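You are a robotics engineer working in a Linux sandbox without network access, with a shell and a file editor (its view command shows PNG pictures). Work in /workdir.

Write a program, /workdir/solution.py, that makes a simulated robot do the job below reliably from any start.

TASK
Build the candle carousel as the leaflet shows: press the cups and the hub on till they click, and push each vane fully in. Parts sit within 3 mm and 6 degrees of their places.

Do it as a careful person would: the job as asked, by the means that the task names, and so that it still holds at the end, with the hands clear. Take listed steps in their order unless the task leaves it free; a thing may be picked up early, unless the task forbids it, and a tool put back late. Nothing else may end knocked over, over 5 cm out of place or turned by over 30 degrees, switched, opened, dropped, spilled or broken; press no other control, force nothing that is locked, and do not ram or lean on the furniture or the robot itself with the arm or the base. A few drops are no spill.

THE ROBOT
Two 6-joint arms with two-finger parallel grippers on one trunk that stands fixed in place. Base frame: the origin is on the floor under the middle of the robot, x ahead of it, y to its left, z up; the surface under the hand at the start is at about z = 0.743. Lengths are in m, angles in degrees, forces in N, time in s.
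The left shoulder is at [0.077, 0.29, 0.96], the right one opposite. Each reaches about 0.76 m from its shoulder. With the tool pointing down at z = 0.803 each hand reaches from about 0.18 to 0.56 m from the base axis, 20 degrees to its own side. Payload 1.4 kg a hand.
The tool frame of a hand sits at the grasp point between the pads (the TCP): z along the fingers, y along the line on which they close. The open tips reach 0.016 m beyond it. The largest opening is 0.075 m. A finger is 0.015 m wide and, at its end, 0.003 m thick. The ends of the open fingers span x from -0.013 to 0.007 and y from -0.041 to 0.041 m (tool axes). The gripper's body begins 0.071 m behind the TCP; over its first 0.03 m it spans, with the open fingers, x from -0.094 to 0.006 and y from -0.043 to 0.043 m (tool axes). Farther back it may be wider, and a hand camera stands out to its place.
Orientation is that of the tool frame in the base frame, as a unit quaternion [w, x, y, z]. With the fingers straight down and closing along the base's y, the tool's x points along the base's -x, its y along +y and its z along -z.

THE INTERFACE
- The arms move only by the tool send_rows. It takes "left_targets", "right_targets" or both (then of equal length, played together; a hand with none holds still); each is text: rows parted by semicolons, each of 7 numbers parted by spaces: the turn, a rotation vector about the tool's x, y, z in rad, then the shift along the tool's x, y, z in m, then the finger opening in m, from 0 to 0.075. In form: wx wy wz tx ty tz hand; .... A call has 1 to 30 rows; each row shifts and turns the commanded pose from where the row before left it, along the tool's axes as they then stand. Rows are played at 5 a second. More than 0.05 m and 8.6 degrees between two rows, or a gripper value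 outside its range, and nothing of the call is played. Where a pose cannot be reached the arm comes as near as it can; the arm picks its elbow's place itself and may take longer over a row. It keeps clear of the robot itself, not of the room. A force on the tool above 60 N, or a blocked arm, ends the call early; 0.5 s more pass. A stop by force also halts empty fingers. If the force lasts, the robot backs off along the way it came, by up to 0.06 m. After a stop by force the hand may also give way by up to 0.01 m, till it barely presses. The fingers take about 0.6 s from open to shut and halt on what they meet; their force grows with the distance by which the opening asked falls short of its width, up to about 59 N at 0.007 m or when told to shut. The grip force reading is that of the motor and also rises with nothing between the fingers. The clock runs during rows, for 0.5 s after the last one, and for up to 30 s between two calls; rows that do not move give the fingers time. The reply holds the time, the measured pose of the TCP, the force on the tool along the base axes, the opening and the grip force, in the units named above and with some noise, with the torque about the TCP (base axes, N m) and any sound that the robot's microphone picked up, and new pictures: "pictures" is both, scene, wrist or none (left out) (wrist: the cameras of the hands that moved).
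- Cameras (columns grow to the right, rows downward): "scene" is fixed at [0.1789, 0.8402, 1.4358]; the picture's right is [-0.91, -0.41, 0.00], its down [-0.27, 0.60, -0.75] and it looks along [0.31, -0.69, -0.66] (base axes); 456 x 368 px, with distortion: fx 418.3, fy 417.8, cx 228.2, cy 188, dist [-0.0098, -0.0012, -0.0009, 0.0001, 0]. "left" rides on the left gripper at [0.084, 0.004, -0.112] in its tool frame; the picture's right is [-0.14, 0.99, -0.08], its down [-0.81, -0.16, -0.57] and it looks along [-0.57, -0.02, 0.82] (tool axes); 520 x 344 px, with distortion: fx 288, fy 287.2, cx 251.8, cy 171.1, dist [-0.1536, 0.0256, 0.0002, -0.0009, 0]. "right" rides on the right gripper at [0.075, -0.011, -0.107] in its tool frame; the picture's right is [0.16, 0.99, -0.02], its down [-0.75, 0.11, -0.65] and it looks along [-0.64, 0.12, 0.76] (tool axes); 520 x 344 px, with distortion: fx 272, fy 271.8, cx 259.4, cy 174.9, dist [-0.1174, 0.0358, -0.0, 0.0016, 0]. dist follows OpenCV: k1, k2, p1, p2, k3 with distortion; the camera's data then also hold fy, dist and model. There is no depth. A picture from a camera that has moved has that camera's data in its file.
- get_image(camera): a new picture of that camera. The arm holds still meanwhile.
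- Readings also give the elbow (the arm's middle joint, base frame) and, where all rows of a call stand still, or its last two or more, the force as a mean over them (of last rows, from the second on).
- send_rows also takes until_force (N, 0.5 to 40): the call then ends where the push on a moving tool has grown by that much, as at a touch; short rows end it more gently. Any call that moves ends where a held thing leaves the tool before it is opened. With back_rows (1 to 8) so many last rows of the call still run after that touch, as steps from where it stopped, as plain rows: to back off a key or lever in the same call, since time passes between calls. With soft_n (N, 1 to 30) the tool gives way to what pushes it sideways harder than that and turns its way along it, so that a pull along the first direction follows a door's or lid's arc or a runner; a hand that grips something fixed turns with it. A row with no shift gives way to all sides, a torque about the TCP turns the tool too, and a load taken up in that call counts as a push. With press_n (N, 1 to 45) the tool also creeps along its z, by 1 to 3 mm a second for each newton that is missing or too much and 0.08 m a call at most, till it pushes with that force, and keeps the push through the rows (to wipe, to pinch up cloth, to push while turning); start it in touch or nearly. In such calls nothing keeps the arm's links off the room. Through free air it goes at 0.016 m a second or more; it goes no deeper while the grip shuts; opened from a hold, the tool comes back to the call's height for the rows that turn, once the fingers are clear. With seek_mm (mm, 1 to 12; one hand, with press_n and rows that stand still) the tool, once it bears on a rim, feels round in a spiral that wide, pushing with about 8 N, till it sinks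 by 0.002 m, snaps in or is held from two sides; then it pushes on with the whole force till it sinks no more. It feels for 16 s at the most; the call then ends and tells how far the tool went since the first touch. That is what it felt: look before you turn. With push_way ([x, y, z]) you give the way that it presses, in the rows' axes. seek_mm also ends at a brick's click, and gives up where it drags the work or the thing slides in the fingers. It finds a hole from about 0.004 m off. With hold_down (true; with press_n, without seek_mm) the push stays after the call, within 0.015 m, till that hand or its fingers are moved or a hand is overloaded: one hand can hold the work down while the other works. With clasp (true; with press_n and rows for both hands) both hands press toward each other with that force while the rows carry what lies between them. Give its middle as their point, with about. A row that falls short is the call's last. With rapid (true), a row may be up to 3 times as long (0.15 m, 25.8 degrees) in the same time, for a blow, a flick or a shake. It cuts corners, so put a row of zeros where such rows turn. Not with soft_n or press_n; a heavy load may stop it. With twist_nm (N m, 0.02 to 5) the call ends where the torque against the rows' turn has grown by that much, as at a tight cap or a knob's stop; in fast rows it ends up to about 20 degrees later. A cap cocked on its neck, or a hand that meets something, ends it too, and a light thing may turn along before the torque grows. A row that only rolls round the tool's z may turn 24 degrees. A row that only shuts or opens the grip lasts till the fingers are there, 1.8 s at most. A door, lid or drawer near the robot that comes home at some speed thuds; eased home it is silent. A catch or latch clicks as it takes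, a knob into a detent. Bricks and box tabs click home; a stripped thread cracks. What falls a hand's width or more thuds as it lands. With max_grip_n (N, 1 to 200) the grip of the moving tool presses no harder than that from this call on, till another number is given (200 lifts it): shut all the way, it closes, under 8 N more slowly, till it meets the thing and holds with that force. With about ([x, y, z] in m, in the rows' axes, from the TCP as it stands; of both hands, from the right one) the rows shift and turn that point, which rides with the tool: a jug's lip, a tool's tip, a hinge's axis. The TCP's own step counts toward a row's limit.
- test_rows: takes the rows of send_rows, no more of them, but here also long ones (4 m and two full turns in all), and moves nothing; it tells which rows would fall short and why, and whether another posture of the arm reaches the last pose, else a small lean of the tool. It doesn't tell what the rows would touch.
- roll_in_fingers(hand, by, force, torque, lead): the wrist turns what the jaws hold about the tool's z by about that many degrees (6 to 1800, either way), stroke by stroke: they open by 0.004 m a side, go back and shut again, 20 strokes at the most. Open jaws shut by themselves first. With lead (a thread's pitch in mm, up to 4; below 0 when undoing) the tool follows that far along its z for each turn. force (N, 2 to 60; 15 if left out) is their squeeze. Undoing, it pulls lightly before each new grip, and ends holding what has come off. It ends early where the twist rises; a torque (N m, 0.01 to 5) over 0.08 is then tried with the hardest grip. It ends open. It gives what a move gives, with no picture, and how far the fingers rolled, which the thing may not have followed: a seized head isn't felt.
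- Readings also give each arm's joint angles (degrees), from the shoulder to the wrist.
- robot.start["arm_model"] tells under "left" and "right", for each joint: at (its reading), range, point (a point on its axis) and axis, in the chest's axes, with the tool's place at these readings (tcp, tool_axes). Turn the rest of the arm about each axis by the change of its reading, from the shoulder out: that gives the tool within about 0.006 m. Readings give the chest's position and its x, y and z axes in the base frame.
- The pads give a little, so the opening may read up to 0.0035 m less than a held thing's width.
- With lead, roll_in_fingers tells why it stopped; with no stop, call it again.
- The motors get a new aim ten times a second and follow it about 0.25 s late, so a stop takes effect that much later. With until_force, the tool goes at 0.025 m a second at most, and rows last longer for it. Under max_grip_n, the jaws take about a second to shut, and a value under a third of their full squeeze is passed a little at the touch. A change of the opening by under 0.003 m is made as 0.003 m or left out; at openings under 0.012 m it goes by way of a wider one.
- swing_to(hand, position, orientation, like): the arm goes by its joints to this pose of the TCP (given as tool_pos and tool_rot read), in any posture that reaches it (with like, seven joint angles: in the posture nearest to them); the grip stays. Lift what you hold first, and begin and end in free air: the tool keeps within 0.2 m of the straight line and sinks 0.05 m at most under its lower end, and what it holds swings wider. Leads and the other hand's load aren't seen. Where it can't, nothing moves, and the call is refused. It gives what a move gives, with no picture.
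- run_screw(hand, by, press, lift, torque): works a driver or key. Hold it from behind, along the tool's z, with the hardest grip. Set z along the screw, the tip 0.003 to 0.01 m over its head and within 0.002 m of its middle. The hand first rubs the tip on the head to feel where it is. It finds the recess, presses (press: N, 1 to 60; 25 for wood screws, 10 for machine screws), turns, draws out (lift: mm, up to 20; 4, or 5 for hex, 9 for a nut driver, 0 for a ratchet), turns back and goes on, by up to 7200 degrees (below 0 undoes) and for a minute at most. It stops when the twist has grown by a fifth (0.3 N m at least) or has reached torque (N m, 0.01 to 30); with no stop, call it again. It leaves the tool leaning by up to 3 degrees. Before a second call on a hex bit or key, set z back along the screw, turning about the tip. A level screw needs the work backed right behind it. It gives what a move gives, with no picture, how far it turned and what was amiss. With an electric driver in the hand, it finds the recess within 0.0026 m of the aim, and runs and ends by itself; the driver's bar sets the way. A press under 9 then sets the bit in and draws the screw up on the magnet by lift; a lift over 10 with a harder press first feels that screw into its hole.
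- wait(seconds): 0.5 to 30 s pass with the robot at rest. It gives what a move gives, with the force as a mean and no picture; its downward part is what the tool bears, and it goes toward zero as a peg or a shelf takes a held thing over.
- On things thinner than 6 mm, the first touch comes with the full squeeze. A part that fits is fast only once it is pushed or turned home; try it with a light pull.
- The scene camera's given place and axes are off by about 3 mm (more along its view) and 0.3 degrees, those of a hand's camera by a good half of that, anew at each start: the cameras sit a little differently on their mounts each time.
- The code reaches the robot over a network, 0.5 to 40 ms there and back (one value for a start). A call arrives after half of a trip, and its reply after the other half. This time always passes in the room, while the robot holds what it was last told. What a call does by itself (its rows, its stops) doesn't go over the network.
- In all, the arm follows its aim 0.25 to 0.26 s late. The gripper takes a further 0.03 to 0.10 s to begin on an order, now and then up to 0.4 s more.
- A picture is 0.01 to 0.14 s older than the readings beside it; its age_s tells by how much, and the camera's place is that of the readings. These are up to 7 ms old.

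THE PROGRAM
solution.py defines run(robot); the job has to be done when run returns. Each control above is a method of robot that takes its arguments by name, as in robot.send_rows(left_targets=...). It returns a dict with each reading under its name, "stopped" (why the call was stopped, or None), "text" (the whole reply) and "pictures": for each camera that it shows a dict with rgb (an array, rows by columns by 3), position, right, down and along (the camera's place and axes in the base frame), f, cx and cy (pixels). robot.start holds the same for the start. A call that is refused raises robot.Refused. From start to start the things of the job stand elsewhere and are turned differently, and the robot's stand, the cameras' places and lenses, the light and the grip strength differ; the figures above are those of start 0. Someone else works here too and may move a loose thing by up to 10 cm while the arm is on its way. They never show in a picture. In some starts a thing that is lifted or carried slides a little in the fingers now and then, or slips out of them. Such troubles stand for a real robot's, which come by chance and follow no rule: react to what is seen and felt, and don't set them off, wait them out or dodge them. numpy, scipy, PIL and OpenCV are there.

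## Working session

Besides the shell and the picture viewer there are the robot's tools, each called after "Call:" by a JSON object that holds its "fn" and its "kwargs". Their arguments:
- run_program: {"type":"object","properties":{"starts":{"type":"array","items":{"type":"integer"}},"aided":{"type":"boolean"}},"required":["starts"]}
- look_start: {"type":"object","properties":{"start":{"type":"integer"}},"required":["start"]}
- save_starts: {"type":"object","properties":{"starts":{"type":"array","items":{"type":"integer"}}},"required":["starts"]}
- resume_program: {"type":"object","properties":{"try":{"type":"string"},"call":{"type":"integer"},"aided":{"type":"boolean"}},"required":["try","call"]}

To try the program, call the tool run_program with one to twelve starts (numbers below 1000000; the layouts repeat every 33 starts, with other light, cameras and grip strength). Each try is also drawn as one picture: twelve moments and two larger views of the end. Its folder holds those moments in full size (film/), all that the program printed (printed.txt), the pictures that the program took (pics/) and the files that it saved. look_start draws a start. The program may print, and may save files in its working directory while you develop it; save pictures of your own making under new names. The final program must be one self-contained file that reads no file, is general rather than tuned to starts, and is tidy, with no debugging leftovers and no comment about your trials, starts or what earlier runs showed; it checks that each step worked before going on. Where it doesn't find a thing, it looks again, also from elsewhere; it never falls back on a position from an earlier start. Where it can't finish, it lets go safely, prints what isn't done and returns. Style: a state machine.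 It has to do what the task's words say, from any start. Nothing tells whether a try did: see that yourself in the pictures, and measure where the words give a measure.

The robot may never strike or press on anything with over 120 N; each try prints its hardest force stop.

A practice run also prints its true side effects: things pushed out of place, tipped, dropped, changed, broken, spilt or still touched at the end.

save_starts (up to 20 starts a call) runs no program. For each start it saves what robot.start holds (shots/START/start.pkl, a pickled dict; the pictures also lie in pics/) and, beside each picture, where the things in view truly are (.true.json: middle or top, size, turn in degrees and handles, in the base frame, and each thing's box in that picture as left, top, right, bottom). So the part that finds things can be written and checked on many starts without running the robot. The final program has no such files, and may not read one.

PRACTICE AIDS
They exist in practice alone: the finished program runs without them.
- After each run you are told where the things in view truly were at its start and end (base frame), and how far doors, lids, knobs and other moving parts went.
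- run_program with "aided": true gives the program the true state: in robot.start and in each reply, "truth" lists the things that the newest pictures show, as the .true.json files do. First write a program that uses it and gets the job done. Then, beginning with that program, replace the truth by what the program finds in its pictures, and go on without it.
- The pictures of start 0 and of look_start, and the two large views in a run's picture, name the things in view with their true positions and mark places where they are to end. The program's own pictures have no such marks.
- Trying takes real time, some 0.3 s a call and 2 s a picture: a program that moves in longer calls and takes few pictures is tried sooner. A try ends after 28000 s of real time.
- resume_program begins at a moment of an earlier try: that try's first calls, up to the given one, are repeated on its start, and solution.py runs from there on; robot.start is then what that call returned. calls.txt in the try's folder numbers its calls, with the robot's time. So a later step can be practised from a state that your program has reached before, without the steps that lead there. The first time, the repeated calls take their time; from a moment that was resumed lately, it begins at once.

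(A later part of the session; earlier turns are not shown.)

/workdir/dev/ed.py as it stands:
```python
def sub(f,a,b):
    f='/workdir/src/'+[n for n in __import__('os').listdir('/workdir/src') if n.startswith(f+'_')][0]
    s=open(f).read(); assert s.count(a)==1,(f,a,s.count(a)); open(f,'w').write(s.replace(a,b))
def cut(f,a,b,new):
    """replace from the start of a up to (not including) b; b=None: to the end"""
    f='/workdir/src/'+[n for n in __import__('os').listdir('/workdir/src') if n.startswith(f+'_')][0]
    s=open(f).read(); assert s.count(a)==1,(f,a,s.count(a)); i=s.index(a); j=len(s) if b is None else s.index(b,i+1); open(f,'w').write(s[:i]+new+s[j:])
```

Call:
{"fn": "run_program", "kwargs": {"starts": [41,44]}}

```text
start 41: the program ran to its end; ended at 457 s after 324 calls; force stops 0; side effects: none; picture: runs/035_start41/film.png
truly, at the start (base frame, m): carousel foot middle [0.44, 0.045, 0.767], turned -102.0 degrees; carousel spindle middle [0.508, -0.205, 0.831], turned 67.0 degrees; little fir middle [0.304, 0.381, 0.761], turned 173.0 degrees; little fir middle [0.276, 0.265, 0.761], turned 129.0 degrees; little fir middle [0.331, -0.24, 0.761], turned -172.0 degrees; red candle middle [0.266, 0.078, 0.764], turned -101.0 degrees; red candle middle [0.626, -0.057, 0.764], turned -79.0 degrees; red candle middle [0.217, 0.409, 0.764], turned 3.0 degrees; red candle middle [0.383, -0.416, 0.764], turned -175.0 degrees; fan vane middle [0.4, 0.44, 0.747], turned -79.0 degrees; fan vane middle [0.464, 0.452, 0.747], turned -79.0 degrees; fan vane middle [0.527, 0.465, 0.747], turned -79.0 degrees; fan vane middle [0.428, 0.302, 0.747], turned -79.0 degrees; fan vane middle [0.491, 0.314, 0.747], turned -79.0 degrees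; fan vane middle [0.554, 0.327, 0.747], turned -79.0 degrees; candle cup middle [0.581, 0.058, 0.745], turned -135.0 degrees
truly, at the end (base frame, m): carousel foot middle [0.435, 0.104, 0.767], turned -103.0 degrees; carousel spindle middle [0.508, -0.205, 0.831], turned 67.0 degrees; little fir middle [0.304, 0.381, 0.761], turned 173.0 degrees; little fir middle [0.276, 0.265, 0.761], turned 129.0 degrees; little fir middle [0.331, -0.24, 0.761], turned -172.0 degrees; red candle middle [0.266, 0.078, 0.764], turned -101.0 degrees; red candle middle [0.626, -0.057, 0.764], turned -79.0 degrees; red candle middle [0.217, 0.409, 0.764], turned 3.0 degrees; red candle middle [0.383, -0.416, 0.764], turned -175.0 degrees; fan vane middle [0.428, 0.302, 0.747], turned -79.0 degrees; candle cup middle [0.326, -0.052, 0.745], turned 10.0 degrees; candle cup middle [0.401, -0.321, 0.745], turned -94.0 degrees; candle cup middle [0.471, -0.311, 0.745], turned -16.0 degrees; fan hub middle [0.255, 0.161, 0.756], turned 91.0 degrees; ribbed rest middle [0.477, 0.383, 0.738], turned -79.0 degrees; soap middle [0.48, -0.543, 0.74], turned -49.0 degrees
Setback in 'sight': the foot is not where it was
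Setback in 'sight': the foot is not where it was
Setback in 'sight': the foot is not where it was
Setback in 'sight': the foot is not where it was
Setback in 'sight': the foot is not where it was
Setback in 'sight': the foot is not where it was
Setback in 'sight': the foot is not where it was
Setback in 'sight': the foot is not where it was
Setback in 'grasp': the fingers did not close on the cup as they should
Setback in 'sight': the foot is not where it was
Not done. Still to be fitted: 4 x cup, 4 x candle, 1 x spindle, 3 x fir, 1 x hub, 6 x vane.

start 44: the program ran to its end; ended at 1887 s after 1612 calls; force stops 0; side effects: none; picture: runs/035_start44/film.png
truly, at the start (base frame, m): carousel foot middle [0.483, -0.02, 0.778], turned -83.0 degrees; carousel spindle middle [0.577, -0.378, 0.843], turned -164.0 degrees; little fir middle [0.348, 0.304, 0.772], turned -22.0 degrees; little fir middle [0.453, 0.413, 0.772], turned -4.0 degrees; little fir middle [0.628, -0.077, 0.772], turned -58.0 degrees; red candle middle [0.303, -0.062, 0.775], turned 124.0 degrees; red candle middle [0.322, 0.362, 0.775], turned -152.0 degrees; red candle middle [0.303, -0.259, 0.775], turned -144.0 degrees; red candle middle [0.29, -0.428, 0.775], turned 162.0 degrees; fan vane middle [0.524, 0.321, 0.757], turned -94.0 degrees; fan vane middle [0.583, 0.316, 0.757], turned -94.0 degrees; fan vane middle [0.643, 0.312, 0.757], turned -94.0 degrees; fan vane middle [0.515, 0.195, 0.757], turned -94.0 degrees; fan vane middle [0.574, 0.19, 0.757], turned -94.0 degrees; fan vane middle [0.634, 0.186, 0.757], turned -94.0 degrees; candle cup middle [0.361, -0.223, 0.756], turned -114.0 degrees
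truly, at the end (base frame, m): carousel foot middle [0.434, -0.074, 0.778], turned -83.0 degrees; carousel spindle middle [0.434, -0.074, 0.866], turned 171.0 degrees; little fir middle [0.467, -0.101, 0.805], turned -167.0 degrees; little fir middle [0.44, -0.033, 0.805], turned -147.0 degrees; little fir middle [0.394, -0.09, 0.805], turned -78.0 degrees; red candle middle [0.379, -0.144, 0.807], turned 116.0 degrees; red candle middle [0.364, -0.02, 0.807], turned 125.0 degrees; red candle middle [0.488, -0.004, 0.807], turned -122.0 degrees; red candle middle [0.504, -0.129, 0.807], turned -117.0 degrees; fan vane middle [0.418, -0.138, 0.965], turned -104.0 degrees; fan vane middle [0.371, -0.093, 0.965], turned -164.0 degrees; fan vane middle [0.386, -0.029, 0.965], turned 136.0 degrees; fan vane middle [0.449, -0.01, 0.965], turned 76.0 degrees; fan vane middle [0.497, -0.056, 0.965], turned 16.0 degrees; fan vane middle [0.486, -0.124, 0.964], turned -44.0 degrees; candle cup middle [0.379, -0.144, 0.774], turned -74.0 degrees
A cup is fitted.
A cup is fitted.
A cup is fitted.
A cup is fitted.
A candle is fitted.
A candle is fitted.
A candle is fitted.
A candle is fitted.
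A spindle is fitted.
The fir did not go home; trying again.
The fir did not go home; trying again.
A fir is fitted.
A fir is fitted.
A fir is fitted.
A hub is fitted.
A vane is fitted.
Setback in 'review': the vane is not where it was put
A vane is fitted.
A vane is fitted.
The vane did not go home; trying again.
A vane is fitted.
A vane is fitted.
A vane is fitted.
The carousel is built.
```

```bash
cd /workdir; for r in runs/035*; do echo $r; grep -E "JOB|##" $r/dev.txt | cut -c1-150 | tail -50; tail -5 $r/printed.txt; done
```

```text
runs/035_start41
choose t105 c88 JOB slide right foot [439.6  45.6 731. ] -> [400.  10. 731.] turn -0 pitch 29 cost 0.0
choose t156 c114 JOB carry right cup [ 386.7 -135.6  730.1] -> [327.4 -32.4 748.2] pitch 29 cost 0.0
## Setback in 'sight': the foot is not where it was
## Setback in 'sight': the foot is not where it was
## Setback in 'sight': the foot is not where it was
## Setback in 'sight': the foot is not where it was
choose t279 c199 JOB carry right cup [ 472.9 -309.3  731. ] -> [328.  -43.2 748.1] pitch 29 cost 0.1
## Setback in 'sight': the foot is not where it was
## Setback in 'sight': the foot is not where it was
## Setback in 'sight': the foot is not where it was
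## Setback in 'sight': the foot is not where it was
choose t396 c278 JOB carry right cup [ 469.  -311.   731.1] -> [345.3  74.8 746.3] pitch 13 cost 0.2
## Setback in 'grasp': the fingers did not close on the cup as they should
choose t416 c296 JOB carry right cup [300.  -89.  730.7] -> [326.7 -48.1 746.3] pitch 21 cost 0.2
## Setback in 'sight': the foot is not where it was
## Not done. Still to be fitted: 4 x cup, 4 x candle, 1 x spindle, 3 x fir, 1 x hub, 6 x vane.
Setback in 'sight': the foot is not where it was
Setback in 'sight': the foot is not where it was
Setback in 'grasp': the fingers did not close on the cup as they should
Setback in 'sight': the foot is not where it was
Not done. Still to be fitted: 4 x cup, 4 x candle, 1 x spindle, 3 x fir, 1 x hub, 6 x vane.
runs/035_start44
choose t296 c237 JOB carry right cup [ 365.8 -497.   739.7] -> [ 500.7 -126.9  759.2] pitch 21 cost 0.1
## A cup is fitted.
choose t371 c306 JOB carry right cup [ 332.6 -436.6  740.2] -> [487.2  -2.8 759.8] pitch 13 cost 0.2
## A cup is fitted.
choose t450 c371 JOB carry left candle [302.5 -60.5 740. ] -> [ 377.3 -141.7  774.5] pitch 29 cost 0.0
## A candle is fitted.
choose t506 c423 JOB carry left candle [ 303.2 -258.3  739.7] -> [487.1  -3.2 774.5] pitch 37 cost 0.1
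## A candle is fitted.
choose t567 c483 JOB carry right candle [ 290.3 -428.1  738.7] -> [ 501.5 -127.3  774.5] pitch 29 cost 0.1
## A candle is fitted.
choose t622 c534 JOB carry left candle [321.4 365.1 741.2] -> [362.9 -17.6 774.5] pitch 29 cost 0.1
## A candle is fitted.
choose t677 c585 JOB carry right spindle [ 576.7 -377.3  741.9] -> [432.2 -72.5 766.6] pitch 29 cost 0.0
## A spindle is fitted.
choose t751 c649 JOB carry left fir [452.4 416.3 743.5] -> [393.3 -53.9 773.8] pitch 45 cost 0.2
## The fir did not go home; trying again.
## The fir did not go home; trying again.
## A fir is fitted.
choose t897 c784 JOB carry right fir [629.  -75.3 741.8] -> [ 438.8 -113.4  773.5] pitch 45 cost 0.2
## A fir is fitted.
choose t964 c839 JOB slide left spindle [431.7 -72.1 764.6] -> [431.7 -72.1 764.6] turn 45 pitch 29 cost 0.0
choose t1002 c860 JOB carry left fir [346.9 307.2 742.6] -> [440.1 -30.7 774. ] pitch 45 cost 0.4
## A fir is fitted.
choose t1064 c918 JOB carry right hub [350.6 170.6 743.5] -> [431.8 -72.5 951.5] pitch 21 cost 0.1
## A hub is fitted.
choose t1149 c993 JOB carry left vane [518.6 245.8 757.1] -> [417.1 -77.1 966.2] pitch 20 cost 1.0
## A vane is fitted.
choose t1210 c1050 JOB rake left vane [578.  241.6 757.7] -> [518.1 245.8 757.7] pitch 25 cost 0.4
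## Setback in 'review': the vane is not where it was put
choose t1266 c1085 JOB rake left vane [564.5 240.9 757.6] -> [544.6 242.3 757.6] pitch 25 cost 0.5
choose t1294 c1106 JOB rake left vane [553.1 240.5 757.7] -> [513.2 243.3 757.7] pitch 20 cost 0.4
choose t1322 c1127 JOB carry left vane [524.5 238.8 758.1] -> [421.8 -62.8 966.5] pitch 20 cost 0.9
## A vane is fitted.
choose t1379 c1189 JOB rake left vane [637.1 237.5 758.5] -> [517.4 246.  758.5] pitch 40 cost 0.7
choose t1412 c1211 JOB slide right hub [432.9 -73.7 952.8] -> [432.9 -73.7 952.8] turn 90 pitch 29 cost 0.0
choose t1450 c1237 JOB carry left vane [528.6 230.8 759.1] -> [417.6 -69.6 966.8] pitch 10 cost 0.8
## A vane is fitted.
choose t1512 c1295 JOB slide right hub [433.2 -74.2 952.4] -> [433.2 -74.2 952.4] turn 45 pitch 29 cost 0.0
choose t1543 c1316 JOB carry left vane [527.2 372.4 757.8] -> [418.3 -66.2 966.4] pitch 20 cost 0.7
## The vane did not go home; trying again.
## A vane is fitted.
choose t1626 c1406 JOB slide right hub [432.9 -74.  952.5] -> [432.9 -74.  952.5] turn 45 pitch 29 cost 0.0
choose t1656 c1427 JOB rake left vane [586.3 368.2 758.7] -> [526.5 372.5 758.7] pitch 25 cost 0.4
choose t1690 c1449 JOB carry left vane [538.5 365.9 758.5] -> [420.7 -63.5 966.3] pitch 20 cost 0.6
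## A vane is fitted.
choose t1746 c1503 JOB slide right hub [433.3 -73.7 952.7] -> [433.3 -73.7 952.7] turn 60 pitch 29 cost 0.0
choose t1782 c1527 JOB rake left vane [646.3 364.  758.3] -> [526.6 372.5 758.3] pitch 40 cost 0.7
choose t1821 c1550 JOB carry left vane [538.8 358.3 758.2] -> [421.  -63.2 966.3] pitch 30 cost 0.9
## A vane is fitted.
## The carousel is built.
The vane did not go home; trying again.
A vane is fitted.
A vane is fitted.
A vane is fitted.
The carousel is built.
```

```bash
cd /workdir; wc -l src/*.py dev/*.py
```

```text
   227 src/a_kin.py
   167 src/b_view.py
   286 src/c_parts.py
   181 src/d_arm.py
    99 src/e_plan.py
   141 src/f_find.py
   142 src/g_bench.py
   253 src/h_jobs.py
   330 src/i_task.py
    34 dev/arm0.py
    37 dev/ba0.py
    74 dev/ba1.py
    76 dev/base.py
    18 dev/c1.py
    15 dev/c2.py
    19 dev/c3.py
    14 dev/c4.py
     7 dev/cal_save.py
    11 dev/calu.py
    19 dev/d1.py
    15 dev/d2.py
    10 dev/d3.py
    37 dev/design.py
    17 dev/e1.py
    11 dev/e10.py
    10 dev/e11.py
    16 dev/e12.py
    16 dev/e13.py
     8 dev/e14.py
    25 dev/e15.py
    28 dev/e16.py
    16 dev/e17.py
    14 dev/e18.py
    24 dev/e19.py
    37 dev/e2.py
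    16 dev/e3.py
    51 dev/e4.py
    18 dev/e5.py
    59 dev/e6.py
    21 dev/e7.py
    53 dev/e8.py
    13 dev/e9.py
     7 dev/ed.py
    70 dev/hook.py
    19 dev/k1.py
    11 dev/k2.py
    15 dev/kin0.py
    23 dev/lay.py
    74 dev/lib.py
     9 dev/m1.py
    12 dev/m2.py
    13 dev/m3.py
    21 dev/m4.py
    10 dev/m5.py
    13 dev/m6.py
     6 dev/m7.py
    14 dev/m8.py
    14 dev/mont.py
     5 dev/mr.py
    12 dev/p1.py
    22 dev/pl.py
    10 dev/q.py
     9 dev/q2.py
    10 dev/reach.py
    40 dev/shape.py
    10 dev/sv.py
    15 dev/t1.py
    10 dev/t2.py
    28 dev/t3.py
    11 dev/t4.py
    54 dev/vw.py
   119 dev/x.py
  3351 total
```

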